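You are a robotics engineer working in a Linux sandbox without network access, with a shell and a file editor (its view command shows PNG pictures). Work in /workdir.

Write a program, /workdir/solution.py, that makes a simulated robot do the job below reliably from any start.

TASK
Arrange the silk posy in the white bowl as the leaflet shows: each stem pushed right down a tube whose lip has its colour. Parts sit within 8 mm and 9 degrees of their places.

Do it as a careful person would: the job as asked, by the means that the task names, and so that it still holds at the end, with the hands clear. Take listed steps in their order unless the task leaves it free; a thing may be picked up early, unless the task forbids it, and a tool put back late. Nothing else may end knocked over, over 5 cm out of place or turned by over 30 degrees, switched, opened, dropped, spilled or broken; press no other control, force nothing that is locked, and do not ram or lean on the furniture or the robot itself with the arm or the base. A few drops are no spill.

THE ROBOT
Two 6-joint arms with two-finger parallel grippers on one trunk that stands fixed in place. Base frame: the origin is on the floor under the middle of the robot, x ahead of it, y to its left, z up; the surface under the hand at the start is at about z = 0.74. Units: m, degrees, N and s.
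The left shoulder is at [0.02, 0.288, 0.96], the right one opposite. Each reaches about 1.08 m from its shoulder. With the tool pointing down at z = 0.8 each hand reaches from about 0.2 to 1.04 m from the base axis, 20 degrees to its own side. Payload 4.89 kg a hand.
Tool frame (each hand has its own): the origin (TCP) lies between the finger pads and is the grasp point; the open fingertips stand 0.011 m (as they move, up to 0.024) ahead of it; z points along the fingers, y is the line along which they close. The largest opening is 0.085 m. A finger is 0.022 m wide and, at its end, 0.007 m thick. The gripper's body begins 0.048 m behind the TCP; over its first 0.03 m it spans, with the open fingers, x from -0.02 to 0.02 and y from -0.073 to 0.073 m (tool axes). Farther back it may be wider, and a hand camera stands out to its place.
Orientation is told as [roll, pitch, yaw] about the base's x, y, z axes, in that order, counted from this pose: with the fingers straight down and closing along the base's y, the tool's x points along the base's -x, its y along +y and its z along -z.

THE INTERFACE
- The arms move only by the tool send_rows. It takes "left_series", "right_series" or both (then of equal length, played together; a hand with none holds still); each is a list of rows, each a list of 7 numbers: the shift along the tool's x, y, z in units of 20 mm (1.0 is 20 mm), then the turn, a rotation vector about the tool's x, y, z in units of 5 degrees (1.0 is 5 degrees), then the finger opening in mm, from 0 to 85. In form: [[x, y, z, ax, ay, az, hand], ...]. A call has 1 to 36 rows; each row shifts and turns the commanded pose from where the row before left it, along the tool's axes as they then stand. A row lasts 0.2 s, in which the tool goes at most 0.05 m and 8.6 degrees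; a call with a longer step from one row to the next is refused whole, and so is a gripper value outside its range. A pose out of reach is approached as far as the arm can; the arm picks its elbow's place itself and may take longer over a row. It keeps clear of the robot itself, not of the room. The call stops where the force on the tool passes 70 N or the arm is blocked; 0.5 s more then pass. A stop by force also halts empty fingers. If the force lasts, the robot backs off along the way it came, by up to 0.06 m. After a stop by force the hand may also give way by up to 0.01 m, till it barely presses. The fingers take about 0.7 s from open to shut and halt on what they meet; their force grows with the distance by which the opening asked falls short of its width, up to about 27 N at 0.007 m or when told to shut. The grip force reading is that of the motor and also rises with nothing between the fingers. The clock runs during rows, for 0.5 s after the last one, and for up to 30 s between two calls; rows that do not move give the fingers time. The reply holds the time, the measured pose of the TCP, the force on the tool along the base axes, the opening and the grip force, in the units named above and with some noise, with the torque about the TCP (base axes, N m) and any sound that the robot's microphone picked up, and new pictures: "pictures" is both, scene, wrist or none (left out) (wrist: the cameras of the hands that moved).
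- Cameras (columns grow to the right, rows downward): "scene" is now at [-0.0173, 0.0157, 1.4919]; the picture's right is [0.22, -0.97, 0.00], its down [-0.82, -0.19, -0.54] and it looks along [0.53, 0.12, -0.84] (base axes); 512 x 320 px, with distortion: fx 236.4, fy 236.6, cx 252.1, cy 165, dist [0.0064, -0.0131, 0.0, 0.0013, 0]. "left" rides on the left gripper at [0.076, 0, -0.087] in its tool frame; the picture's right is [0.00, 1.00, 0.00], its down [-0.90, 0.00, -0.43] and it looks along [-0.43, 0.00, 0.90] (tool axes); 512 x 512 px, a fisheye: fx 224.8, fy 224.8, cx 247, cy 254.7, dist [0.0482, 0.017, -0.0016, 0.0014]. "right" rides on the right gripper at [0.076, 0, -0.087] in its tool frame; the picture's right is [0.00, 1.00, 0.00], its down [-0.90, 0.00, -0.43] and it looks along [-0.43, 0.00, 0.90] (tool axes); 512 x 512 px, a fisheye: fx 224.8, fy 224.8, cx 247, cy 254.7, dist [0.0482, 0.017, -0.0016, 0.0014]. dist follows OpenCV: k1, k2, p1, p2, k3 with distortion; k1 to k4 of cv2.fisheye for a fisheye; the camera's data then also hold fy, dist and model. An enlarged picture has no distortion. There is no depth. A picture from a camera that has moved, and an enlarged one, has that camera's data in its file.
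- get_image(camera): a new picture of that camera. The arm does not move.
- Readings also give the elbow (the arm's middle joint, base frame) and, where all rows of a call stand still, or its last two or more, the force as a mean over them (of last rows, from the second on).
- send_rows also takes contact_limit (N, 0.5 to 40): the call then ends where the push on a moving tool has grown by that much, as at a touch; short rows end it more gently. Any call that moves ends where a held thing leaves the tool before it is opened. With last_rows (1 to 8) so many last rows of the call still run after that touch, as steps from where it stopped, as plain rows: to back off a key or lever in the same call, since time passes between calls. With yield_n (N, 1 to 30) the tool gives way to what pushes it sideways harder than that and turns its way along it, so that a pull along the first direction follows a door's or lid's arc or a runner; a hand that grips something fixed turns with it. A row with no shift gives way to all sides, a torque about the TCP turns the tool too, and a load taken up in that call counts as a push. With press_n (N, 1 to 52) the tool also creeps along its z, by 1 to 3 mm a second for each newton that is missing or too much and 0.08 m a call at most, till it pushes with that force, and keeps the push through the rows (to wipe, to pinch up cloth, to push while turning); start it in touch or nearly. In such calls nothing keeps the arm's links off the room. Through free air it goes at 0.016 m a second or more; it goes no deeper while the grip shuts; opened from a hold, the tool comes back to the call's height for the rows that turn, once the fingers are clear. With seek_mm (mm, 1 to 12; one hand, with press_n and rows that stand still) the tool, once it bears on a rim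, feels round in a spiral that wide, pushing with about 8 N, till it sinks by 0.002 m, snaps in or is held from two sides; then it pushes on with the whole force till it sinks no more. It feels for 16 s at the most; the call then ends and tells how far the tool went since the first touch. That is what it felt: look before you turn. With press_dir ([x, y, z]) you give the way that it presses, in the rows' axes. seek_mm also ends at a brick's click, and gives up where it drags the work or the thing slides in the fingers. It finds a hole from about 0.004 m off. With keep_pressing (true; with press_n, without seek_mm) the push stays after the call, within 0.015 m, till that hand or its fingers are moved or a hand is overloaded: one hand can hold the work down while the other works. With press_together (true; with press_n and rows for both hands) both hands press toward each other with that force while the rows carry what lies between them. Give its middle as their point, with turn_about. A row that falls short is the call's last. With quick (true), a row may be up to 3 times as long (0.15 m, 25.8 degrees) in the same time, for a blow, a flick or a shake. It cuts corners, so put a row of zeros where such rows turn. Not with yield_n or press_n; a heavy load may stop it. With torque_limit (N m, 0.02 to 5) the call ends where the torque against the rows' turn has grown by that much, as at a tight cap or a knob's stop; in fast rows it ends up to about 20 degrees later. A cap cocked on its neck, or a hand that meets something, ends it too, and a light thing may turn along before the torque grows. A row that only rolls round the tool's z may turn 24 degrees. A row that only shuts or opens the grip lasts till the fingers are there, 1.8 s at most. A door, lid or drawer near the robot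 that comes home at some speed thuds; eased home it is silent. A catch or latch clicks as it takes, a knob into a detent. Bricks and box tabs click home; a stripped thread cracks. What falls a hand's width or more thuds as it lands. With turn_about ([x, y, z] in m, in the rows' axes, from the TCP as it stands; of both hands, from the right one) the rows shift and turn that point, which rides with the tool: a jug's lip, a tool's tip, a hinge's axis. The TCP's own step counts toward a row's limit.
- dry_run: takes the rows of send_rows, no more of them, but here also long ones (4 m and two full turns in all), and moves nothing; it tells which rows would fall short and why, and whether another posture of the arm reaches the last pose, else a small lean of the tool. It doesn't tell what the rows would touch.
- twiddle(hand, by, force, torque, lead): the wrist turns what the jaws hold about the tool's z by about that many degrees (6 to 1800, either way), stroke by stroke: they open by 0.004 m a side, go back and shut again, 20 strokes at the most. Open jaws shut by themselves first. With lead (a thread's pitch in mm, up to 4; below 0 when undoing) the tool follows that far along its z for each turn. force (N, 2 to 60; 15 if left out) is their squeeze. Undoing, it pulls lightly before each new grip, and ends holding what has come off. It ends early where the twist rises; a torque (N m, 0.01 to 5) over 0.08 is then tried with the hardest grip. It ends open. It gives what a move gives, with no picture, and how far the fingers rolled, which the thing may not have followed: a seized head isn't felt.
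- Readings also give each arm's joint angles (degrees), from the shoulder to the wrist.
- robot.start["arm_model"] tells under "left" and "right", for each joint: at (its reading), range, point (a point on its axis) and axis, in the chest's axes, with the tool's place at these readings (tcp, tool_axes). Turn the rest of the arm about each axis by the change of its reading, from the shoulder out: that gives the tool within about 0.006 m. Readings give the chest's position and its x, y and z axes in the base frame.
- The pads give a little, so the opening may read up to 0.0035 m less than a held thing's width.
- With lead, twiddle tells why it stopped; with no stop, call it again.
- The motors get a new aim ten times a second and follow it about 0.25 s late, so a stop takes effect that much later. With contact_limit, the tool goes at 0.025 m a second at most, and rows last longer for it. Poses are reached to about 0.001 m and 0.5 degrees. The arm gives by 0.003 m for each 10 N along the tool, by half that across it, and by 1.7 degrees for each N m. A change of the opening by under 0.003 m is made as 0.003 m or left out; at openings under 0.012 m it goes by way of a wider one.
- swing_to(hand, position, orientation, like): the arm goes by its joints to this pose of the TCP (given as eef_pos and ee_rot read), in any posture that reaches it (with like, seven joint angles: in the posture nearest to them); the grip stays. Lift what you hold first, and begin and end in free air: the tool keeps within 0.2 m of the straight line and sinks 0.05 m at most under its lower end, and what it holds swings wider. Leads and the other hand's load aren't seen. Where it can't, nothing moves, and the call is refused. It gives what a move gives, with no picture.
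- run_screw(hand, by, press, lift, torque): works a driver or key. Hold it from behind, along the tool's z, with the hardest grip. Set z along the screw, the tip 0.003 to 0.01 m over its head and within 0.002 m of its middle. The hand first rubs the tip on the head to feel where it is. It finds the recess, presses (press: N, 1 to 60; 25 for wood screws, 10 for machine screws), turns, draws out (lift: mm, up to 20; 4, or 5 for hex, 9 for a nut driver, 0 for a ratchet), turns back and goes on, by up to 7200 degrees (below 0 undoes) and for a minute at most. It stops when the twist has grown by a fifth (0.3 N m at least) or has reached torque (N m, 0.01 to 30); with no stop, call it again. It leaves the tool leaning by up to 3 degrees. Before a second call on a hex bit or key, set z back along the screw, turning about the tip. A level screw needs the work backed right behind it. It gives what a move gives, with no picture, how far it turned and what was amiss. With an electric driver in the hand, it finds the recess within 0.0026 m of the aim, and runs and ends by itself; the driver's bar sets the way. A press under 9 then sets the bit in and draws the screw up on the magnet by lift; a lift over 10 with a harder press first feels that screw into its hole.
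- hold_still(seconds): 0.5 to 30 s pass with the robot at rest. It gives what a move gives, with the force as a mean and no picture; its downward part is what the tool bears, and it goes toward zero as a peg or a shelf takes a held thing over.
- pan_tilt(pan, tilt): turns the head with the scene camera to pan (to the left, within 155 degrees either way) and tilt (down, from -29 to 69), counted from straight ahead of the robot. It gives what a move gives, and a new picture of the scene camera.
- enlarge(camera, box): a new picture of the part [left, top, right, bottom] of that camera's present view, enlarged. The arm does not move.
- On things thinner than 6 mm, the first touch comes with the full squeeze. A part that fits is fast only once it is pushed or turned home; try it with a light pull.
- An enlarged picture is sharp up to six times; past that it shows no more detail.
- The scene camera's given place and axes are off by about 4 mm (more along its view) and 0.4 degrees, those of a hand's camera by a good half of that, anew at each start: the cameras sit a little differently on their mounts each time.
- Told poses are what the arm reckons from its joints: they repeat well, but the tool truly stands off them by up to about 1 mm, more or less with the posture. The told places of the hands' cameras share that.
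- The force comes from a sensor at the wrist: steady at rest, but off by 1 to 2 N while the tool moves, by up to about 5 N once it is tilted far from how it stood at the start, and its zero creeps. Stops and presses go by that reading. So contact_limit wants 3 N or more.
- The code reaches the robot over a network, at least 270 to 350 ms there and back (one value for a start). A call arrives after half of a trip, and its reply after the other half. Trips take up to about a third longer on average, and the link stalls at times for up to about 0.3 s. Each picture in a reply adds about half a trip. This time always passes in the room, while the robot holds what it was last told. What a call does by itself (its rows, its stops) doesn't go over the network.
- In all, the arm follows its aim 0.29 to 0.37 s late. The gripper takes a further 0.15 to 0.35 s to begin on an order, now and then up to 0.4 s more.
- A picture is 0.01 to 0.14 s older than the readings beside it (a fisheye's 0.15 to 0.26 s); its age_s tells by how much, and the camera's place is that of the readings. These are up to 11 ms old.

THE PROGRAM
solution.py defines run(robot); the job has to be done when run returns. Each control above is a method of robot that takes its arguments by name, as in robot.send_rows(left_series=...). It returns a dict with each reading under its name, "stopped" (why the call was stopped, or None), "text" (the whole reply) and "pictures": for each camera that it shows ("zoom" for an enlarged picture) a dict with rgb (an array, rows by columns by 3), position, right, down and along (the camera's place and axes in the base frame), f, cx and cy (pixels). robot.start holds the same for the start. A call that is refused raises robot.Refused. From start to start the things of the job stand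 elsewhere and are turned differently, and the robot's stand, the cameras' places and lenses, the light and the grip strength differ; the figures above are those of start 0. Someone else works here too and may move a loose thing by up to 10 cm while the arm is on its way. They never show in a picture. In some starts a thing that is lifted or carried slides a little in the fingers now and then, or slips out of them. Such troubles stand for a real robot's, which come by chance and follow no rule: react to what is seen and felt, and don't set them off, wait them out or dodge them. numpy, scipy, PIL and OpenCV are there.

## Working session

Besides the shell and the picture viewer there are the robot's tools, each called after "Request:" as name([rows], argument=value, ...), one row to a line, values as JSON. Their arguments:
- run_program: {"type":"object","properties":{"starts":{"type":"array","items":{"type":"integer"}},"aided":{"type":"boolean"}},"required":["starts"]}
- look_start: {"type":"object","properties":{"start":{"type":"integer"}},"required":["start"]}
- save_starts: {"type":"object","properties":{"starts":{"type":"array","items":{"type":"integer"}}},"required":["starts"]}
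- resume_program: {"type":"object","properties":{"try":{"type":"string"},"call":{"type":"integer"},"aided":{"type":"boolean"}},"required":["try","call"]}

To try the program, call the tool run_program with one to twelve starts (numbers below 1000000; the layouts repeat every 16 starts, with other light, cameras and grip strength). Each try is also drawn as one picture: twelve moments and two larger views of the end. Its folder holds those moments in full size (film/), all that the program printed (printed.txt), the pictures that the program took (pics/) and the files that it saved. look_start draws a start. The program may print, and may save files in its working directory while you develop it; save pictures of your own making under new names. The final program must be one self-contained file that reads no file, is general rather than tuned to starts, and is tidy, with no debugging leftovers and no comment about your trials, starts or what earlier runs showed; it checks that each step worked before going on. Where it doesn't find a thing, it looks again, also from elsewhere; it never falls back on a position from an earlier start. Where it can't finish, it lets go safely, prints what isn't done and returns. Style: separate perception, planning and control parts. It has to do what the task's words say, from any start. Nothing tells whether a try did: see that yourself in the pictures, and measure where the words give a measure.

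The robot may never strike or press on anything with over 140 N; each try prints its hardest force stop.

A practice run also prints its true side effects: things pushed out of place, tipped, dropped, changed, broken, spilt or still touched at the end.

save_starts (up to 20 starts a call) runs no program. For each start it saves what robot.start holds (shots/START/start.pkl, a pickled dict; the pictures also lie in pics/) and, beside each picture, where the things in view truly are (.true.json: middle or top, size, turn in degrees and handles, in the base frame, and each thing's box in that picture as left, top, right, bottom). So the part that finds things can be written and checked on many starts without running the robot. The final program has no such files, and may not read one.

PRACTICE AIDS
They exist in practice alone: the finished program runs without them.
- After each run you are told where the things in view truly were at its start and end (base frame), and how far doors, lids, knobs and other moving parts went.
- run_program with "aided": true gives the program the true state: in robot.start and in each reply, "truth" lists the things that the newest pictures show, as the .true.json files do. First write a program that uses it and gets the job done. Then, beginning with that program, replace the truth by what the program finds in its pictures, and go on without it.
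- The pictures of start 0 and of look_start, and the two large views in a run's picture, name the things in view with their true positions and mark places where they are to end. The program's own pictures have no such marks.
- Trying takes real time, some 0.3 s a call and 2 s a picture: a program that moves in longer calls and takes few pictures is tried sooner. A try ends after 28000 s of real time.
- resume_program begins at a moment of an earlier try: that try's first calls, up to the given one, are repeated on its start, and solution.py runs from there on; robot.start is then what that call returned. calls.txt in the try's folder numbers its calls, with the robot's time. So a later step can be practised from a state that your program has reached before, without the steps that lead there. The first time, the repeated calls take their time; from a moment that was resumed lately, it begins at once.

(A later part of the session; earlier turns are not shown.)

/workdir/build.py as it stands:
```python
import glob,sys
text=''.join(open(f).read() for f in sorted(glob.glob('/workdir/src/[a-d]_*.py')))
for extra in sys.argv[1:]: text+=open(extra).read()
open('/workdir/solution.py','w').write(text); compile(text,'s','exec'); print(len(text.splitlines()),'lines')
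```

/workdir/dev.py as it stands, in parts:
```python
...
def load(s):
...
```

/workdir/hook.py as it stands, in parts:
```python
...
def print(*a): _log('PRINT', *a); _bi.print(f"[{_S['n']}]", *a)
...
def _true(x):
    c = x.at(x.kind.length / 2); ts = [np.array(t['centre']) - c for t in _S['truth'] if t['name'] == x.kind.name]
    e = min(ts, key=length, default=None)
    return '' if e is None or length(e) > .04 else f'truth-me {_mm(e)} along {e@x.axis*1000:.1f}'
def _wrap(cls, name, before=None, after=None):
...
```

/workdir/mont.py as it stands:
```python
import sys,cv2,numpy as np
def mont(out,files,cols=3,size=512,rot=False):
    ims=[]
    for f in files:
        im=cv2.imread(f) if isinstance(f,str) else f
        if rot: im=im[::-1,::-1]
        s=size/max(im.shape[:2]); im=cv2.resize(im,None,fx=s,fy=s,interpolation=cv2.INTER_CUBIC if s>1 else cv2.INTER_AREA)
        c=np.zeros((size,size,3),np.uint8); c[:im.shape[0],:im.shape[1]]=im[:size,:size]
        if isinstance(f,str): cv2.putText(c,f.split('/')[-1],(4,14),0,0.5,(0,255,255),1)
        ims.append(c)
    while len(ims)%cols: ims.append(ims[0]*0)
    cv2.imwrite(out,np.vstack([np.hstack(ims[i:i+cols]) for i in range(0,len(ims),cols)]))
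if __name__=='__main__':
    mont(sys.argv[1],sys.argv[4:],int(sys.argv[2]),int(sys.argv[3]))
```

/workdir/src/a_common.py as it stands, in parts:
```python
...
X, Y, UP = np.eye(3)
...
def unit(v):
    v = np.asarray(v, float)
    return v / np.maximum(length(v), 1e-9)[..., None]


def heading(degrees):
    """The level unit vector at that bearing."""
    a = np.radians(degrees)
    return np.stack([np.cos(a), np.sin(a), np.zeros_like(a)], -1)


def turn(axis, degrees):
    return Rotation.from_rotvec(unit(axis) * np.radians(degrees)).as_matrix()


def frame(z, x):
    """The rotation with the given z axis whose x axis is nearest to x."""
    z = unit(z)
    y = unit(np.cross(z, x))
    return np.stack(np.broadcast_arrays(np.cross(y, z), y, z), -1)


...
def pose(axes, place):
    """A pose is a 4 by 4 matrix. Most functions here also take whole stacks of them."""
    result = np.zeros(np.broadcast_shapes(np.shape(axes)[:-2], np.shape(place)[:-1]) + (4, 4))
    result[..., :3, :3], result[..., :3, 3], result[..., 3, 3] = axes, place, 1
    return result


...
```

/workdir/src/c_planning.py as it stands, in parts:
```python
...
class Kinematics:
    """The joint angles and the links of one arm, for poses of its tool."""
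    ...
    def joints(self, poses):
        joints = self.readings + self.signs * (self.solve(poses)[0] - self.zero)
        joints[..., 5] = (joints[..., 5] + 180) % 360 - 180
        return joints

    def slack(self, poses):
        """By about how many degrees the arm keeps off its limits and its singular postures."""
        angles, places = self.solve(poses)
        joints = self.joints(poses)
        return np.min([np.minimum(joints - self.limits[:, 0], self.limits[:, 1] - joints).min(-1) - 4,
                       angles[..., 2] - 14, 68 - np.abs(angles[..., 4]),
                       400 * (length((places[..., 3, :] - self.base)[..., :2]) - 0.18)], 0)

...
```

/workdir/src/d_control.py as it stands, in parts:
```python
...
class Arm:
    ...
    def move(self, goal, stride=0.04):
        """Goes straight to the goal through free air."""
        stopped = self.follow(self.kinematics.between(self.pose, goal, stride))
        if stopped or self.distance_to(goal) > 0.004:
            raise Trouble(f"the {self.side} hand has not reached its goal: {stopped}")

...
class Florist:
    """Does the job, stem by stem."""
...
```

```bash
cd /workdir && ls runs/009_start4 runs/009_start4/pics | head -30; sed -n '90,100p;248,256p' runs/009_start4/calls.txt | cut -c1-600; grep -n PRINT runs/009_start4/dev.txt runs/009_start5/dev.txt
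```

```text
runs/009_start4:
calls.txt
dev.txt
events.pkl
film
film.png
pics
printed.txt
solution.py

runs/009_start4/pics:
000_left.json
000_left.png
000_right.json
000_right.png
000_scene.json
000_scene.png
004_zoom.json
004_zoom.png
006_zoom.json
006_zoom.png
009_zoom.json
009_zoom.png
011_zoom.json
011_zoom.png
014_zoom.json
014_zoom.png
016_zoom.json
016_zoom.png
020_zoom.json
90 197.5 s send_rows
91 199.7 s send_rows
92 202.5 s send_rows
93 205.0 s send_rows
94 210.0 s send_rows
95 215.3 s send_rows
96 220.5 s send_rows
97 223.8 s send_rows
98 228.6 s send_rows
99 230.6 s send_rows
100 232.9 s send_rows
248 550.5 s send_rows
249 550.8 s enlarge
250 553.6 s send_rows
251 554.1 s enlarge
252 556.2 s send_rows
253 561.9 s send_rows
254 563.5 s send_rows
255 563.9 s enlarge
256 566.3 s send_rows
runs/009_start4/dev.txt:27:[  95  215.3] PRINT Looking again: the left hand has not reached its goal: None.
runs/009_start4/dev.txt:54:[ 172  390.9] PRINT Looking again: the left hand has not got the leaf sprig.
runs/009_start4/dev.txt:84:[ 252  556.2] PRINT Looking again: the right hand has not reached its goal: None.
runs/009_start4/dev.txt:87:[ 279  609.5] PRINT Looking again: the right hand has not reached its goal: None.
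runs/009_start4/dev.txt:90:[ 306  662.4] PRINT Looking again: the right hand has not reached its goal: None.
runs/009_start4/dev.txt:93:[ 333  716.4] PRINT Looking again: the right hand has not reached its goal: None.
runs/009_start4/dev.txt:94:[ 334  722.2] PRINT Looking again: the right hand has not reached its goal: None.
runs/009_start4/dev.txt:133:[ 443  974.7] PRINT Looking again: the right hand has not got the lavender stem.
runs/009_start4/dev.txt:188:[ 577 1304.0] PRINT Looking again: the lavender stem does not go into its tube.
runs/009_start4/dev.txt:345:[ 928 2141.7] PRINT Looking again: the right hand has not reached its goal: None.
runs/009_start4/dev.txt:422:[1121 2595.3] PRINT Looking again: the right hand has not reached its goal: None.
runs/009_start4/dev.txt:432:[1166 2693.6] PRINT Looking again: the right hand has not reached its goal: None.
runs/009_start5/dev.txt:76:[ 193  447.6] PRINT Looking again: the leaf sprig does not go into its tube.
runs/009_start5/dev.txt:102:[ 272  615.9] PRINT Looking again: the left hand has not got the leaf sprig.
runs/009_start5/dev.txt:229:[ 569 1296.8] PRINT Looking again: the right hand has not reached its goal: None.
```

```bash
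cd /workdir && sed -n '150,440p' runs/009_start4/dev.txt | grep -v -E "bowl \(|got |   stop" | cut -c1-165 | sed 's/np.int64//; s/score/sc/; s/truth-me/T/' | head -220
```

```text
[ 505 1111.6] GRIP right lavender stem [ 0.443 -0.246  0.843] pl 93.4 sl 38.0 side 0.0 at [1.0, -0.0, 11.2] sc 0.49 gap 0.035 cost 1.1 tilt 34
[ 508 1121.6]   feel right left 0.5 [-1.8, -0.3, 0.4] 0.0353
[ 510 1126.7]   feel right left 0.4 [-2.4, -0.3, -0.8] 0.0155
[ 515 1137.2]   held sc 0.82 dtip [-5.2, -3.0, -1.3] dhead [1.1, -0.8, 0.9] T [-0.5, 1.0, -0.7] along -1.3
[ 515 1137.2]   hold right pl 91.9 sl 33.6 side 0.2 at [2.1, 0.2, 10.6] sc 0.82 gap 0.0155
[ 516 1143.3] INSERT right (7, (180))
[ 522 1156.8]   feel right left 0.5 [0.3, 0.2, 0.3] 0.0155
[ 523 1159.4]   feel right left 5.6 [-0.4, -1.4, 0.2] 0.0155
[ 526 1164.4]   inserted True 6
[ 532 1175.3]   stem lavender stem [ 0.51  -0.097  0.843] sc 0.67 dtip [4.7, -2.3, 0.3] dhead [-0.8, -1.8, 0.2] z [8.0, 102.9] T [0.4, 0.3, 0.6] along 0.6
[ 532 1175.3] GRIP right lavender stem [ 0.51  -0.099  0.843] pl 93.4 sl 38.0 side 0.0 at [1.0, 0.0, 11.2] sc 0.49 gap 0.035 cost 1.2 tilt 35
[ 535 1188.8]   feel right left 1.0 [-1.3, -1.6, -0.7] 0.0349
[ 537 1193.9]   feel right left 0.4 [-0.8, -1.3, -1.3] 0.0158
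[ 543 1211.1]   held sc 0.80 dtip [-2.1, -1.6, -0.3] dhead [0.1, -0.2, 1.3] T [-0.2, 1.7, -0.7] along -1.7
[ 543 1211.1]   hold right pl 92.5 sl 36.2 side -0.2 at [0.6, -0.4, 11.5] sc 0.80 gap 0.0158
[ 544 1217.1] INSERT right (5, (180))
[ 551 1234.1]   feel right left 21.6 [-1.7, -0.6, -1.0] 0.0158
[ 553 1238.1]   inserted False 6
[ 557 1247.7]   held sc 0.78 dtip [0.2, 0.2, -0.5] dhead [-0.7, 0.7, 0.1] T [-0.2, 0.3, 0.7] along 0.2
[ 557 1247.7]   hold right pl 93.0 sl 35.5 side 0.0 at [1.3, -0.3, 11.1] sc 0.78 gap 0.0158
[ 558 1253.3] INSERT right (5, (180))
[ 563 1266.7]   feel right left 7.3 [-1.9, -0.1, -0.6] 0.0158
[ 565 1271.3]   inserted False 6
[ 569 1280.9]   held sc 0.78 dtip [1.1, -0.4, -0.5] dhead [-0.1, -0.1, -0.2] T [0.4, 0.9, -0.2] along -0.8
[ 569 1280.9]   hold right pl 93.0 sl 34.7 side -0.1 at [1.2, -0.5, 11.1] sc 0.78 gap 0.0158
[ 570 1286.4] INSERT right (5, (180))
[ 575 1299.4]   feel right left 10.9 [-1.8, -0.7, -0.5] 0.0158
[ 577 1304.0]   inserted False 6
[ 577 1304.0] PRINT Looking again: the lavender stem does not go into its tube.
[ 577 1304.0] PUT DOWN right
[ 581 1318.1]   feel right left 0.9 [-1.2, -0.6, -0.1] 0.0158
[ 609 1362.7] STOCK [  0.5955   0.1163 -41.7172] blocks 2 lave 0.62 lave 0.58 crea 0.77 crea 0.71 crea 0.68 crea 0.63 pink 0.74 pink 0.69 pink 0.66 pink 0.63 red  0.
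[ 617 1388.6]   stem lavender stem [ 0.686 -0.149  0.748] sc 0.90 dtip [2.4, 1.1, 2.1] dhead [2.4, 1.1, -0.5] z [8.5, 7.6] T [-0.7, -0.6, 0.1] along 0.9
[ 617 1388.6] GRIP left lavender stem [ 0.688 -0.148  0.748] pl 34.4 sl -94.0 side -0.0 at [-0.6, -0.0, 20.5] sc 0.58 gap 0.02 cost 1.3 tilt 3
[ 620 1400.9]   feel left left 0.5 [-0.2, -0.7, 0.7] 0.0194
[ 622 1406.0]   feel left left 1.1 [0.1, -0.6, -0.1] 0.0047
[ 627 1417.6]   held sc 0.81 dtip [1.0, -1.8, -1.0] dhead [-0.0, -1.2, -0.3] T [-1.1, 0.0, 1.1] along 0.7
[ 627 1417.6]   hold left pl 34.1 sl -93.0 side 0.2 at [-0.5, -0.2, 22.0] sc 0.81 gap 0.0047
[ 627 1417.6] GRIP right lavender stem [ 0.52  -0.181  0.909] pl 93.4 sl 38.0 side -0.0 at [1.0, -0.0, 11.2] sc 0.81 gap 0.037 cost 0.0 tilt 29
[ 630 1425.8]   feel right left 1.7 [-0.9, -1.6, 0.4] 0.0367
[ 636 1435.1]   held sc 0.75 dtip [0.1, 0.2, 0.8] dhead [0.4, 0.3, 0.9] T [-0.4, -0.3, -0.9] along -0.4
[ 636 1435.1]   hold right pl 93.4 sl 38.1 side -0.1 at [3.0, -0.1, 9.7] sc 0.75 gap 0.0158
[ 637 1441.3] INSERT right (5, (180))
[ 644 1459.2]   feel right left 7.0 [-1.2, 0.5, -0.3] 0.0158
[ 646 1463.8]   inserted False 6
[ 650 1473.4]   held sc 0.80 dtip [0.9, -0.5, -0.5] dhead [0.8, -0.2, -0.2] T [-0.0, 0.8, -0.1] along -0.7
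[ 650 1473.4]   hold right pl 93.3 sl 37.9 side 0.1 at [2.3, 0.1, 10.2] sc 0.80 gap 0.0158
[ 651 1479.0] INSERT right (5, (180))
[ 656 1491.1]   feel right left 20.6 [-2.6, 0.8, -0.6] 0.0158
[ 658 1495.3]   inserted False 6
[ 662 1505.0]   held sc 0.80 dtip [-0.3, -0.4, -0.2] dhead [-0.5, -0.3, -0.1] T [0.4, 0.3, -0.1] along -0.3
[ 662 1505.0]   hold right pl 93.1 sl 37.7 side 0.1 at [2.6, -0.4, 10.0] sc 0.80 gap 0.0158
[ 663 1510.6] INSERT right (5, (180))
[ 668 1524.4]   feel right left 1.0 [-2.1, 0.9, -0.6] 0.0158
[ 669 1527.2]   feel right left 5.5 [-1.0, 1.1, -0.8] 0.0158
[ 672 1532.2]   inserted True 7
[ 680 1545.9]   stem lavender stem [ 0.698 -0.239  0.746] sc 0.84 dtip [0.0, -1.2, 2.3] dhead [-0.0, -1.2, 1.7] z [7.4, 7.4] T [-0.3, 1.1, 0.6] along 1.1
[ 680 1545.9] GRIP right lavender stem [ 0.698 -0.241  0.747] pl 34.4 sl 94.0 side -0.0 at [0.6, 0.0, 20.5] sc 0.62 gap 0.02 cost 1.3 tilt 4
[ 683 1553.9]   feel right left 0.8 [-1.2, -1.5, 0.3] 0.0194
[ 685 1558.9]   feel right left 0.6 [-1.4, 0.0, -0.2] 0.0043
[ 690 1569.5]   held sc 0.80 dtip [-0.6, 0.2, 2.7] dhead [-1.3, 0.5, 2.3] T [0.7, 0.0, -1.9] along -1.2
[ 690 1569.5]   hold right pl 33.1 sl 94.6 side 0.4 at [0.6, 1.3, 18.9] sc 0.80 gap 0.0043
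[ 690 1569.5] GRIP left lavender stem [ 0.519 -0.18   0.912] pl 93.4 sl 38.0 side 0.0 at [1.0, 0.0, 11.2] sc 0.80 gap 0.037 cost 0.0 tilt 30
[ 693 1578.3]   feel left left 0.2 [0.3, -1.4, 2.3] 0.0367
[ 699 1587.1]   held sc 0.81 dtip [0.1, -0.2, -1.0] dhead [0.5, -0.0, -1.2] T [0.3, 0.1, -0.8] along -0.4
[ 699 1587.1]   hold left pl 94.1 sl 38.2 side 0.0 at [0.0, 0.2, 12.0] sc 0.81 gap 0.0158
[ 700 1592.9] INSERT left (6, (180))
[ 707 1610.1]   feel left left 19.9 [0.1, -1.1, 0.2] 0.0158
[ 709 1614.3]   inserted False 7
[ 715 1628.8]   held sc 0.82 dtip [0.8, -0.1, -0.3] dhead [0.6, 0.4, -0.8] T [-0.1, 0.5, 0.5] along 0.7
[ 715 1628.8]   hold left pl 94.3 sl 38.3 side 0.4 at [-0.7, 0.6, 12.6] sc 0.82 gap 0.0158
[ 716 1634.6] INSERT left (6, (180))
[ 723 1653.1]   feel left left 0.6 [-2.3, -1.2, 0.0] 0.0158
[ 724 1655.9]   feel left left 5.0 [-2.0, -1.2, 0.2] 0.0158
[ 727 1660.7]   inserted True 8
[ 733 1672.0]   stem cream rose [0.445 0.166 0.763] sc 0.91 dtip [0.1, 1.4, -5.3] dhead [-0.4, 0.3, -3.3] z [0.2, 19.4] T [0.4, -0.3, -0.0] along 0.5
[ 733 1672.0] GRIP left cream rose [0.445 0.167 0.759] pl 60.9 sl 82.0 side 0.0 at [-0.9, 0.0, 18.4] sc 0.71 gap 0.02 cost 0.6 tilt 2
[ 736 1683.0]   feel left left 1.0 [-0.3, -0.7, 1.0] 0.0205
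[ 738 1688.1]   feel left left 0.8 [0.0, -0.7, 0.0] 0.0047
[ 743 1700.3]   held sc 0.76 dtip [0.6, -0.3, 0.2] dhead [-0.8, -0.3, 0.1] T [0.2, -0.2, 0.5] along 0.5
[ 743 1700.3]   hold left pl 61.0 sl 82.3 side -0.6 at [-1.0, -0.5, 19.3] sc 0.76 gap 0.0047
[ 743 1700.3] GRIP right cream rose [0.439 0.299 0.91 ] pl 109.2 sl 28.0 side 0.0 at [0.8, -0.0, 11.6] sc 0.76 gap 0.062 cost 0.0 tilt 32
[ 746 1708.5]   feel right left 0.7 [-0.4, 0.3, -0.1] 0.0623
[ 752 1717.8]   held sc 0.78 dtip [-0.2, 0.4, -0.3] dhead [0.7, -0.2, -1.0] T [-0.1, 0.0, 0.2] along 0.1
[ 752 1717.8]   hold right pl 110.0 sl 28.5 side -0.3 at [-0.4, -0.5, 12.2] sc 0.78 gap 0.0392
[ 753 1723.5] INSERT right (8, (180))
[ 760 1738.6]   feel right left 0.9 [-2.0, -0.1, 0.2] 0.0392
[ 761 1741.8]   feel right left 3.9 [-1.2, -0.5, 1.6] 0.0392
[ 764 1746.2]   inserted True 9
[ 770 1758.2]   stem cream rose [ 0.422 -0.06   0.763] sc 0.87 dtip [0.8, 0.6, -2.0] dhead [0.5, 0.3, -4.2] z [2.3, 18.5] T [0.1, -0.3, -0.4] along 0.2
[ 770 1758.2] GRIP right cream rose [ 0.423 -0.06   0.759] pl 50.9 sl 82.0 side -0.0 at [-0.9, -0.0, 18.4] sc 0.77 gap 0.02 cost 0.5 tilt 0
[ 773 1766.7]   feel right left 1.1 [-1.8, -0.5, 0.4] 0.0194
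[ 775 1771.7]   feel right left 0.7 [-2.1, -1.6, 0.9] 0.0043
[ 780 1785.6]   held sc 0.76 dtip [-0.4, -0.3, 0.7] dhead [-1.6, -0.9, 1.4] T [0.6, 0.8, -0.9] along 0.0
[ 780 1785.6]   hold right pl 50.3 sl 82.0 side 0.7 at [-0.7, 1.3, 16.8] sc 0.76 gap 0.0043
[ 780 1785.6] GRIP left cream rose [ 0.518 -0.121  0.911] pl 109.2 sl 28.0 side 0.0 at [0.8, -0.0, 11.6] sc 0.76 gap 0.062 cost 0.0 tilt 37
[ 783 1794.1]   feel left left 1.0 [1.3, -1.5, 3.6] 0.0619
[ 789 1803.1]   held sc 0.82 dtip [0.1, -0.4, -0.7] dhead [1.5, -0.2, -0.9] T [0.0, 0.7, -0.1] along 0.5
[ 789 1803.1]   hold left pl 110.3 sl 28.5 side -0.4 at [-1.0, 0.2, 12.6] sc 0.82 gap 0.0396
[ 790 1809.0] INSERT left (9, (180))
[ 797 1823.4]   feel left left 0.2 [-0.9, -0.1, 0.4] 0.0396
[ 798 1826.4]   feel left left 3.9 [-0.9, -0.6, 0.7] 0.0396
[ 801 1831.1]   inserted True 10
[ 807 1842.2]   stem cream rose [0.678 0.302 0.763] sc 0.87 dtip [0.1, 1.4, -3.3] dhead [0.4, 1.8, -5.0] z [2.3, 18.0] T [-0.7, 0.1, -0.1] along -0.7
[ 807 1842.2] GRIP left cream rose [0.679 0.304 0.758] pl 60.9 sl 82.0 side -0.0 at [-0.9, 0.0, 18.4] sc 0.63 gap 0.02 cost 0.6 tilt 0
[ 810 1852.9]   feel left left 0.2 [0.0, -0.6, 0.8] 0.0205
[ 812 1857.8]   feel left left 0.5 [-0.4, -0.4, 0.0] 0.0043
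[ 818 1871.2]   held sc 0.78 dtip [-0.4, 0.8, -0.4] dhead [2.8, -0.5, -2.0] T [-1.1, 1.2, 0.9] along -0.4
[ 818 1871.2]   hold left pl 61.8 sl 81.9 side 1.9 at [-0.9, 1.7, 18.4] sc 0.78 gap 0.0043
[ 818 1871.2] GRIP right cream rose [0.523 0.299 0.909] pl 109.2 sl 28.0 side -0.0 at [0.8, -0.0, 11.6] sc 0.78 gap 0.062 cost 0.0 tilt 38
[ 821 1879.7]   feel right left 1.2 [-0.3, -0.6, -0.1] 0.0623
[ 827 1888.7]   held sc 0.73 dtip [0.5, 0.9, -0.0] dhead [-2.0, 2.3, 1.8] T [-0.1, -0.1, -0.1] along 0.0
[ 827 1888.7]   hold right pl 109.9 sl 26.2 side 0.1 at [3.2, -0.1, 10.4] sc 0.73 gap 0.0392
[ 828 1894.8] INSERT right (11, (180))
[ 835 1909.9]   feel right left 0.9 [-2.0, -0.5, 1.0] 0.0392
[ 836 1912.9]   feel right left 4.2 [-1.2, -1.7, 0.5] 0.0392
[ 839 1917.4]   inserted True 11
[ 845 1928.9]   stem cream rose [ 0.395 -0.237  0.763] sc 0.86 dtip [1.0, -1.5, 0.0] dhead [0.7, -0.7, -4.5] z [2.3, 18.6] T [-0.6, 0.7, -0.5] along 0.6
[ 845 1928.9] GRIP right cream rose [ 0.396 -0.238  0.759] pl 50.9 sl 82.0 side 0.0 at [-0.9, -0.0, 18.4] sc 0.68 gap 0.02 cost 0.5 tilt 0
[ 848 1939.6]   feel right left 1.0 [-2.4, -0.5, 0.9] 0.0194
[ 850 1944.8]   feel right left 1.2 [-1.6, -0.6, -0.1] 0.0043
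[ 855 1954.9]   held sc 0.77 dtip [0.1, -0.6, 2.6] dhead [1.5, 1.1, 0.5] T [-1.7, -0.1, -1.2] along -0.8
[ 855 1954.9]   hold right pl 49.3 sl 82.9 side -1.8 at [-0.5, -0.4, 16.1] sc 0.77 gap 0.0043
[ 855 1954.9] GRIP left cream rose [ 0.522 -0.12   0.91 ] pl 109.2 sl 28.0 side 0.0 at [0.8, 0.0, 11.6] sc 0.77 gap 0.062 cost 0.0 tilt 38
[ 858 1962.9]   feel left left 0.7 [1.1, -1.5, 3.1] 0.0623
[ 864 1972.0]   held sc 0.83 dtip [-0.0, -0.3, -1.9] dhead [-2.4, -2.3, 0.5] T [0.2, 0.8, 0.4] along 0.9
[ 864 1972.0]   hold left pl 110.0 sl 25.9 side -0.7 at [3.8, 0.4, 10.2] sc 0.83 gap 0.0396
[ 865 1977.8] INSERT left (10, (185))
[ 872 1996.2]   feel left left 0.8 [0.2, -0.8, 0.7] 0.0392
[ 873 1999.2]   feel left left 4.0 [-0.5, -1.3, 1.3] 0.0392
[ 876 2004.2]   inserted True 12
[ 883 2021.9]   stem pink rose [ 0.369 -0.161  0.767] sc 0.81 dtip [0.9, 0.4, -0.3] dhead [-0.5, -0.9, -8.9] z [2.3, 18.0] T [0.2, 0.7, -0.0] along -0.7
[ 883 2021.9] GRIP right pink rose [ 0.368 -0.162  0.758] pl 80.6 sl 82.0 side -0.0 at [-0.6, -0.0, 15.9] sc 0.74 gap 0.02 cost 0.3 tilt 1
[ 886 2033.9]   feel right left 0.8 [-1.2, -0.5, 0.0] 0.0194
[ 888 2038.9]   feel right left 0.5 [-2.3, -0.3, 0.1] 0.0043
[ 893 2053.2]   held sc 0.85 dtip [0.3, -1.8, 0.9] dhead [0.8, -1.5, 0.5] T [-0.2, 1.0, -0.1] along 0.7
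[ 893 2053.2]   hold right pl 81.0 sl 81.9 side -0.3 at [-0.3, -0.4, 14.3] sc 0.85 gap 0.0043
[ 893 2053.2] GRIP left pink rose [ 0.44  -0.182  0.91 ] pl 129.1 sl 20.0 side 0.0 at [0.6, 0.0, 11.8] sc 0.85 gap 0.062 cost 0.0 tilt 37
[ 896 2061.6]   feel left left 0.7 [2.1, -2.2, 3.6] 0.0619
[ 902 2071.0]   held sc 0.84 dtip [1.7, -1.2, -0.6] dhead [0.2, -1.1, -0.7] T [-0.2, 1.3, -0.8] along 0.5
[ 902 2071.0]   hold left pl 130.8 sl 19.9 side 0.3 at [1.2, -0.3, 11.6] sc 0.84 gap 0.04
[ 903 2076.5] INSERT left (13, (135))
[ 910 2092.5]   feel left left 0.5 [0.5, -1.6, 2.2] 0.04
[ 911 2095.6]   feel left left 3.0 [0.1, -1.9, 2.8] 0.04
[ 914 2100.2]   inserted True 13
[ 920 2111.2]   stem pink rose [0.489 0.63  0.762] sc 0.89 dtip [1.5, 0.1, 0.6] dhead [1.5, 0.8, -2.3] z [2.9, 19.5] T [-1.1, 0.2, -1.1] along 0.8
[ 920 2111.2] GRIP left pink rose [0.491 0.631 0.759] pl 70.6 sl 82.0 side 0.0 at [-0.6, -0.0, 15.9] sc 0.69 gap 0.02 cost 0.2 tilt 1
[ 923 2120.8]   feel left left 0.6 [0.1, -0.4, 1.1] 0.0202
[ 925 2125.8]   feel left left 0.4 [-0.4, -0.5, 0.1] 0.0043
[ 928 2141.7] PRINT Looking again: the right hand has not reached its goal: None.
[ 928 2141.7] PUT DOWN left
[ 933 2162.0]   feel left left 0.8 [-0.9, -0.6, 0.5] 0.0043
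[ 961 2207.3] STOCK [  0.5957   0.1161 -41.8697] blocks 2 pink 0.66 pink 0.63 pink 0.62 red  0.70
[ 968 2226.7]   stem pink rose [0.658 0.492 0.76 ] sc 0.86 dtip [-1.2, 2.4, 0.0] dhead [-0.8, 2.5, -0.7] z [2.3, 19.2] T [-0.0, -0.2, -0.6] along 0.0
[ 968 2226.7] GRIP left pink rose [0.657 0.495 0.759] pl 80.6 sl 82.0 side -0.0 at [-0.6, -0.0, 15.9] sc 0.66 gap 0.02 cost 0.3 tilt 1
[ 971 2234.9]   feel left left 1.0 [-0.5, -1.1, 0.9] 0.0202
[ 973 2239.8]   feel left left 1.1 [-0.2, -1.1, -0.6] 0.0043
[ 978 2251.1]   held sc 0.79 dtip [0.3, 0.8, -1.1] dhead [-0.4, 0.5, -1.5] T [-0.3, -1.0, 0.8] along 1.3
[ 978 2251.1]   hold left pl 81.2 sl 82.4 side -0.2 at [-0.5, -0.1, 15.8] sc 0.79 gap 0.0043
[ 978 2251.1] GRIP right pink rose [0.52  0.301 0.909] pl 129.1 sl 20.0 side 0.0 at [0.6, 0.0, 11.8] sc 0.79 gap 0.062 cost 0.0 tilt 34
[ 981 2259.4]   feel right left 1.0 [-1.0, -1.0, 0.4] 0.0619
[ 987 2268.6]   held sc 0.78 dtip [-0.1, -0.2, 0.6] dhead [-0.0, -0.4, 0.4] T [0.0, 0.6, 0.5] along -0.2
[ 987 2268.6]   hold right pl 129.4 sl 20.2 side -0.0 at [0.1, -0.1, 12.0] sc 0.78 gap 0.04
[ 988 2274.5] INSERT right (12, (225))
[ 995 2290.6]   feel right left 2.6 [-2.1, 0.8, -0.3] 0.04
[ 997 2295.6]   inserted False 13
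[1003 2309.4]   held sc 0.71 dtip [1.1, -1.2, 1.9] dhead [-0.1, -1.6, 1.3] T [-0.4, 1.7, -1.1] along -2.0
[1003 2309.4]   hold right pl 127.3 sl 20.8 side 0.1 at [0.1, -0.1, 12.0] sc 0.71 gap 0.04
[1004 2315.4] INSERT right (12, (135))
[1011 2331.2]   feel right left 1.6 [-2.6, -0.1, 0.8] 0.04
[1013 2336.5]   inserted False 13
[1019 2348.4]   held sc 0.72 dtip [1.8, 1.2, -0.3] dhead [-0.1, 0.8, -0.8] T [-0.2, 1.5, 0.0] along -1.2
[1019 2348.4]   hold right pl 128.4 sl 21.7 side 0.1 at [-0.0, -0.0, 12.0] sc 0.72 gap 0.04
[1020 2354.5] INSERT right (12, (225))
[1027 2372.6]   feel right left 0.7 [-2.0, 0.6, 0.4] 0.04
[1028 2375.3]   feel right left 4.7 [-1.6, 0.0, 0.9] 0.04
[1031 2380.2]   inserted True 14
[1037 2394.1]   stem pink rose [ 0.701 -0.11   0.759] sc 0.83 dtip [1.6, -2.5, 0.0] dhead [1.3, -2.8, 0.4] z [2.3, 18.9] T [-0.5, 0.6, -0.5] along 0.7
[1037 2394.1] GRIP right pink rose [ 0.703 -0.113  0.759] pl 80.6 sl 82.0 side -0.0 at [-0.6, -0.0, 15.9] sc 0.63 gap 0.02 cost 0.3 tilt 1
[1040 2402.2]   feel right left 0.9 [-3.4, -1.0, 0.8] 0.0205
[1042 2407.2]   feel right left 0.3 [-1.6, -1.0, -1.0] 0.0043
[1047 2417.2]   held sc 0.85 dtip [0.3, 0.8, 1.7] dhead [-0.4, 1.1, 1.4] T [-0.1, 0.6, -0.3] along 0.3
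[1047 2417.2]   hold right pl 79.6 sl 82.6 side 0.5 at [-0.4, 0.9, 15.2] sc 0.85 gap 0.0043
[1047 2417.2] GRIP left pink rose [ 0.519 -0.06   0.91 ] pl 129.1 sl 20.0 side -0.0 at [0.6, 0.0, 11.8] sc 0.85 gap 0.062 cost 0.0 tilt 40
[1050 2425.4]   feel left left 1.0 [1.7, -2.3, 3.9] 0.0619
[1056 2434.3]   held sc 0.82 dtip [0.2, -1.0, 0.1] dhead [0.3, -0.5, -0.6] T [-0.2, 0.9, -0.8] along 0.1
[1056 2434.3]   hold left pl 130.6 sl 20.0 side 0.2 at [-0.2, 0.1, 12.1] sc 0.82 gap 0.0389
[1057 2440.6] INSERT left (14, (135))
[1064 2455.6]   feel left left 1.2 [-1.7, -1.1, -0.3] 0.0389
[1065 2458.9]   feel left left 3.8 [-1.7, -0.1, -0.3] 0.0389
[1068 2463.8]   inserted True 15
[1075 2478.8]   stem pink rose [ 0.542 -0.255  0.794] sc 0.84 dtip [1.2, 0.3, 0.6] dhead [0.7, -0.2, -2.8] z [27.1, 51.5] 
[1075 2478.8] GRIP right pink rose [ 0.543 -0.255  0.792] pl 81.2 sl 82.0 side -0.0 at [-1.2, -0.0, 20.3] sc 0.62 gap 0.02 cost 1.1 tilt 3
[1078 2491.0]   feel right left 1.4 [-3.6, -1.1, 0.4] 0.0205
[1080 2496.1]   feel right left 1.2 [-2.1, -1.5, 0.0] 0.0047
[1085 2511.6]   held sc 0.84 dtip [-1.3, -1.4, -0.2] dhead [-1.5, -2.4, 1.0] 
[1085 2511.6]   hold right pl 82.4 sl 81.4 side 0.2 at [-1.3, 1.0, 20.5] sc 0.84 gap 0.0047
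[1085 2511.6] GRIP left pink rose [ 0.518 -0.183  0.911] pl 129.1 sl 20.0 side 0.0 at [0.6, 0.0, 11.8] sc 0.84 gap 0.062 cost 0.0 tilt 42
[1088 2519.9]   feel left left 0.5 [1.8, -3.0, 4.2] 0.0619
[1094 2529.4]   held sc 0.81 dtip [-0.6, -0.7, -1.0] dhead [-0.0, -0.8, -0.8] 
[1094 2529.4]   hold left pl 129.7 sl 20.0 side -0.2 at [0.7, 0.0, 11.7] sc 0.81 gap 0.04
[1095 2535.3] INSERT left (15, (225))
[1102 2552.1]   feel left left 0.8 [-2.1, -2.1, 1.7] 0.04
[1103 2555.2]   feel left left 2.8 [-1.2, -2.5, 1.0] 0.04
[1106 2560.0]   inserted True 16
[1113 2571.8]   stem red rose [0.701 0.409 0.768] sc 0.80 dtip [0.6, 4.3, -2.9] dhead [1.2, 3.7, -6.5] z [2.3, 21.4] 
[1113 2571.8] GRIP left red rose [0.703 0.412 0.761] pl 85.6 sl 82.0 side -0.0 at [-0.6, 0.0, 15.9] sc 0.70 gap 0.02 cost 0.1 tilt 1
[1116 2580.0]   feel left left 0.7 [-0.7, -1.3, 0.6] 0.0202
[1118 2585.2]   feel left left 0.6 [-0.9, -1.7, -0.4] 0.0043
[1121 2595.3] PRINT Looking again: the right hand has not reached its goal: None.
[1121 2595.3] PUT DOWN left
[1124 2607.7]   feel left left 1.3 [-0.6, -1.4, 0.5] 0.0043
[1151 2650.0] STOCK [  0.5958   0.116  -41.9089] blocks 2 red  0.65
[1158 2670.2]   stem red rose [0.734 0.302 0.766] sc 0.83 dtip [-0.0, 4.8, -0.7] dhead [1.0, 4.1, -5.4] z [2.3, 20.8] 
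[1158 2670.2] GRIP left red rose [0.735 0.306 0.761] pl 85.6 sl 82.0 side -0.0 at [-0.6, 0.0, 15.9] sc 0.65 gap 0.02 cost 0.1 tilt 1
[1161 2678.6]   feel left left 0.7 [-0.3, -1.3, -0.1] 0.0205
[1163 2683.6]   feel left left 0.3 [-0.7, -1.7, -0.7] 0.0043
[1166 2693.6] PRINT Looking again: the right hand has not reached its goal: None.
```

```bash
cd /workdir; cat > x1.py <<'EOF'

def rows_of(a, b):
    s = np.linalg.inv(a) @ b
    return [[*map(float, s[:3, 3] / 0.02), *map(float, Rotation.from_matrix(s[:3, :3]).as_rotvec(degrees=True) / 5), 85.0]]
def run(robot):
    import pickle
    f = Florist(robot); L, R = f.arms; out = []
    L.move(L.rest); R.move(R.rest)
    log = open('dev.txt', 'w')
    for arm, ys in ((R, (0.1, 0.2, 0.3, 0.4)), (L, (-0.1, -0.2, -0.3, -0.4))):
        for x in (0.3, 0.37, 0.44, 0.52):
            for y in ys:
                for z in (0.8, 0.95):
                    goal = pose(frame(-UP, -X), [x, y, z])
                    via = pose(frame(-UP, -X), [0.55, 0, 1.0])
                    r = robot.dry_run(**{arm.side + '_series': rows_of(arm.pose, via) + rows_of(via, goal)})
                    print(arm.side, x, y, z, round(float(arm.kinematics.slack(goal))), arm.kinematics.joints(goal).round().tolist(), r['text'][:260].replace('\n', ' '), file=log)
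    print(list(r.keys()), robot.start['arm_model']['right']['range'])
EOF
python3 build.py x1.py
```

```text
1606 lines
```

Request:
run_program(starts=[4], aided=true)

```text
start 4: the program ran to its end; ended at 31 s after 66 calls; force stops 0; side effects: none; picture: runs/010_start4/film.png
truly, at the start (base frame, m): posy bowl middle [0.596, 0.117, 0.779], turned -132.0 degrees; leaf sprig middle [0.376, 0.441, 0.75], turned -11.0 degrees; leaf sprig middle [0.517, -0.327, 0.75], turned 73.0 degrees; leaf sprig middle [0.382, 0.332, 0.75], turned -13.0 degrees; leaf sprig middle [0.381, 0.071, 0.75], turned 77.0 degrees; lavender stem middle [0.441, 0.344, 0.808], turned -90.0 degrees; lavender stem middle [0.442, -0.245, 0.808], turned 0.0 degrees; lavender stem middle [0.513, 0.494, 0.808], turned 90.0 degrees; lavender stem middle [0.512, -0.097, 0.808], turned 180.0 degrees; cream rose middle [0.398, 0.173, 0.751], turned 82.0 degrees; cream rose middle [0.423, -0.012, 0.751], turned 2.0 degrees; cream rose middle [0.629, 0.301, 0.752], turned 88.0 degrees; cream rose middle [0.392, -0.285, 0.752], turned -178.0 degrees; pink rose middle [0.624, 0.542, 0.751], turned 33.0 degrees; pink rose middle [0.372, -0.103, 0.752], turned 1.0 degrees; pink rose middle [0.532, 0.592, 0.752], turned -128.0 degrees
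truly, at the end (base frame, m): posy bowl middle [0.596, 0.117, 0.779], turned -132.0 degrees; leaf sprig middle [0.376, 0.441, 0.75], turned -11.0 degrees; leaf sprig middle [0.517, -0.327, 0.75], turned 73.0 degrees; leaf sprig middle [0.382, 0.332, 0.75], turned -13.0 degrees; leaf sprig middle [0.381, 0.071, 0.75], turned 77.0 degrees; lavender stem middle [0.441, 0.344, 0.808], turned -90.0 degrees; lavender stem middle [0.442, -0.245, 0.808], turned 0.0 degrees; lavender stem middle [0.513, 0.494, 0.808], turned 90.0 degrees; lavender stem middle [0.512, -0.097, 0.808], turned 180.0 degrees; cream rose middle [0.398, 0.173, 0.751], turned 82.0 degrees; cream rose middle [0.423, -0.012, 0.751], turned 2.0 degrees; cream rose middle [0.629, 0.301, 0.752], turned 88.0 degrees; cream rose middle [0.392, -0.285, 0.752], turned -178.0 degrees; pink rose middle [0.624, 0.542, 0.751], turned 33.0 degrees; pink rose middle [0.372, -0.103, 0.752], turned 1.0 degrees; pink rose middle [0.532, 0.592, 0.752], turned -128.0 degrees
['stopped', 'text', 'left hand would fall short', 'truth', 'pictures'] [[-170.0, 170.0], [-95.0, 112.0], [0.0, 0.0], [2.0, 164.0], [-66.0, 273.0], [-170.0, 170.0], [-175.0, 175.0]]
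```

```bash
cd /workdir && cut -c1-330 runs/010_start4/dev.txt | awk 'NR<=3 || /short/' | head -40 | cut -c1-300
```

```text
right 0.3 0.1 0.8 49 [52.0, 28.0, 111.0, 139.0, 90.0, 52.0] every row is in reach
right 0.3 0.1 0.95 58 [52.0, 15.0, 102.0, 117.0, 90.0, 52.0] every row is in reach
right 0.3 0.2 0.8 66 [57.0, 37.0, 94.0, 131.0, 90.0, 57.0] every row is in reach
right 0.3 0.3 0.8 60 [61.0, 47.0, 74.0, 122.0, 90.0, 61.0] right hand would fall short: row 2 (row 2: the arm would meet the other arm; short by 0.043 m and 0.0 degrees; no clear posture reaches the last pose from here; it does with the tool turned by [0.0, 30.0, 0.0] degrees about the base axes)
right 0.3 0.3 0.95 51 [61.0, 39.0, 65.0, 105.0, 90.0, 61.0] right hand would fall short: row 2 (row 2: the arm would meet the other arm; short by 0.031 m and 0.0 degrees; no clear posture reaches the last pose from here; it does with the tool turned by [0.0, 15.0, 0.0] degrees about the base axes)
right 0.3 0.4 0.8 33 [65.0, 61.0, 47.0, 108.0, 90.0, 65.0] right hand would fall short: row 2 (row 2: the arm would meet the other arm; short by 0.095 m and 0.0 degrees; no clear posture reaches the last pose from here; it does with the tool turned by [21.0, 21.0, 0.0] degrees about the base axes)
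right 0.44 0.4 0.95 -14 [57.0, 74.0, 0.0, 74.0, 90.0, 57.0] right hand would fall short: row 2 (row 2: joint 3 at its end (1 is at the shoulder); short by 0.01 m and 0.0 degrees; no clear posture reaches the last pose from here; it does with the tool turned by [30.0, 0.0, 0.0] degrees about the base
right 0.52 0.4 0.8 -14 [53.0, 84.0, 0.0, 84.0, 90.0, 53.0] right hand would fall short: row 2 (row 2: joint 3 at its end (1 is at the shoulder); short by 0.021 m and 0.0 degrees; no clear posture reaches the last pose from here; it does with the tool turned by [30.0, 0.0, 0.0] degrees about the base
right 0.52 0.4 0.95 -14 [53.0, 74.0, 0.0, 74.0, 90.0, 53.0] right hand would fall short: row 2 (row 2: joint 3 at its end (1 is at the shoulder); short by 0.056 m and 0.0 degrees; no clear posture reaches the last pose from here; it does with the tool turned by [30.0, 0.0, 0.0] degrees about the bas
left 0.3 -0.3 0.8 60 [61.0, 47.0, 74.0, 122.0, 90.0, 61.0] left hand would fall short: row 2 (row 2: the arm would meet the other arm; short by 0.009 m and 0.0 degrees; no clear posture reaches the last pose from here; it does with the tool turned by [-15.0, 0.0, 0.0] degrees about the base axes)
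left 0.44 -0.4 0.95 -14 [57.0, 74.0, 0.0, 74.0, 90.0, 57.0] left hand would fall short: row 2 (row 2: joint 3 at its end (1 is at the shoulder); short by 0.011 m and 0.0 degrees; no clear posture reaches the last pose from here; it does with the tool turned by [-30.0, 0.0, 0.0] degrees about the bas
left 0.52 -0.4 0.8 -14 [53.0, 84.0, 0.0, 84.0, 90.0, 53.0] left hand would fall short: row 2 (row 2: joint 3 at its end (1 is at the shoulder); short by 0.023 m and 0.0 degrees; no clear posture reaches the last pose from here; it does with the tool turned by [-30.0, 0.0, 0.0] degrees about the base
left 0.52 -0.4 0.95 -14 [53.0, 74.0, 0.0, 74.0, 90.0, 53.0] left hand would fall short: row 2 (row 2: joint 3 at its end (1 is at the shoulder); short by 0.057 m and 0.0 degrees; no clear posture reaches the last pose from here; it does with the tool turned by [-30.0, 0.0, 0.0] degrees about the bas
```

```bash
cd /workdir && cat > q.py <<'EOF'
from dev import *
st=pickle.load(open('shots/0/start.pkl','rb'))
np.set_printoptions(precision=3,suppress=True)
for s in ('left','right'):
    m=st['arm_model'][s]; print(s, m['at']); print(np.hstack([m['point'],m['axis']])); print(m['tcp'])
    k=Kinematics(m,np.array(st['chest position'])); print(k.base,k.upper,k.fore,k.hand,k.link,k.offset)
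EOF
python3 q.py; python3 mont.py /tmp/m.png 2 512 runs/009_start4/pics/000_scene.png runs/009_start4/film/$(ls runs/009_start4/film | sed -n 4p); ls runs/009_start4/film
```

```text
left [17.03, 7.87, 0.0, 88.45, 96.38, 90.03, 16.95]
[[ 0.06   0.42   0.     0.     0.    -1.   ]
 [ 0.02   0.288  0.     0.293  0.956  0.   ]
 [ 0.02   0.288  0.     0.     0.     0.   ]
 [ 0.114  0.396  0.421  0.293  0.956  0.   ]
 [ 0.486  0.282  0.378 -0.293 -0.956  0.   ]
 [ 0.449  0.161  0.378  0.956 -0.293  0.001]
 [ 0.545  0.132  0.278 -0.001 -0.     1.   ]]
[0.5448, 0.1315, 0.1359]
[0.06 0.42 0.96] 0.42502527864997686 0.3919923772823855 0.24199965000000023 0.10000651281124517 -0.1339900298802995
right [-4.02, 12.72, 0.0, 82.47, 95.18, 90.01, -4.02]
[[ 0.06  -0.42   0.     0.     0.     1.   ]
 [ 0.07  -0.282  0.     0.07   0.998  0.   ]
 [ 0.07  -0.282  0.     0.     0.     0.   ]
 [ 0.154 -0.42   0.415  0.07   0.998  0.   ]
 [ 0.543 -0.447  0.379 -0.07  -0.998  0.   ]
 [ 0.552 -0.32   0.379 -0.998  0.07   0.   ]
 [ 0.652 -0.327  0.279  0.    -0.    -1.   ]]
[0.6519, -0.3274, 0.1371]
[ 0.06 -0.42  0.96] 0.4250051658112647 0.39205110548489636 0.24210141999999998 0.09994906091858745 0.13396817923328994
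00_0s.png
01_49s.png
02_149s.png
03_241s.png
04_375s.png
05_716s.png
06_887s.png
07_1217s.png
08_1501s.png
09_1849s.png
10_2525s.png
11_2703s.png
```

View /workdir/runs/009_start4/film.png

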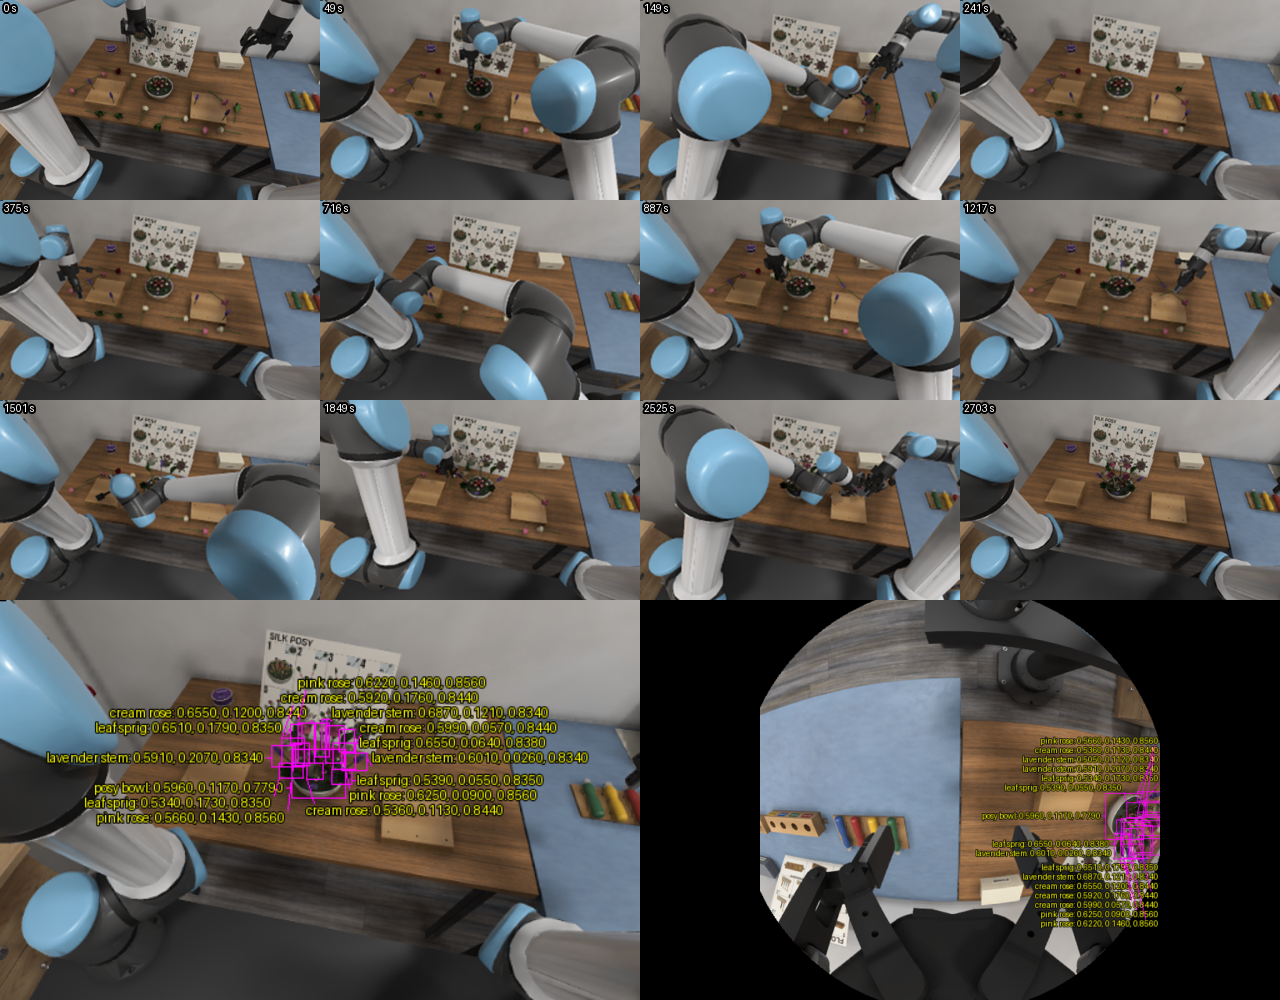

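```bash
cd /workdir && cat > x2.py <<'EOF'

def rows_of(a, b):
    s = np.linalg.inv(a) @ b
    return [[*map(float, s[:3, 3] / 0.02), *map(float, Rotation.from_matrix(s[:3, :3]).as_rotvec(degrees=True) / 5), 85.0]]
def run(robot):
    import pickle, os
    f = Florist(robot); L, R = f.arms; out = []
    L.move(L.rest); R.move(R.rest); rng = np.random.default_rng(int(L.kinematics.readings[0] * 100) % 1000); Z = [[0, 0, 0, 0, 0, 0, 85.0]]
    def rand(arm, place):
        for _ in range(50):
            z = turn(heading(rng.uniform(0, 360)), rng.uniform(0, 58)) @ -UP
            p = pose(frame(z, -X) @ turn(UP, rng.uniform(-120, 120)), place)
            if arm.kinematics.slack(p) > 3: return p
    while len(out) < 700:
        a, b = (L, R) if rng.random() < .5 else (R, L)
        place = np.array([rng.uniform(.3, .62), rng.uniform(-.35, .42), rng.uniform(.82, 1.05)])
        if rng.random() < .25: pa = a.pose; pb = rand(b, np.array([rng.uniform(.2, .45), np.sign(a.rest[1, 3]) * rng.uniform(.15, .45), rng.uniform(.8, 1.1)]))
        else: pa = rand(a, place); pb = rand(b, place + unit(rng.normal(size=3) * [1, 1, .4]) * rng.uniform(.05, .25))
        if pa is None or pb is None: continue
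        r = robot.dry_run(**{a.side + '_series': rows_of(a.pose, pa) + Z, b.side + '_series': Z + rows_of(b.pose, pb)})
        out.append((a.side, pa, b.pose, pb, r['text']))
    pickle.dump(out, open('dry.pkl', 'wb'))
EOF
python3 build.py x2.py
```

```text
1610 lines
```

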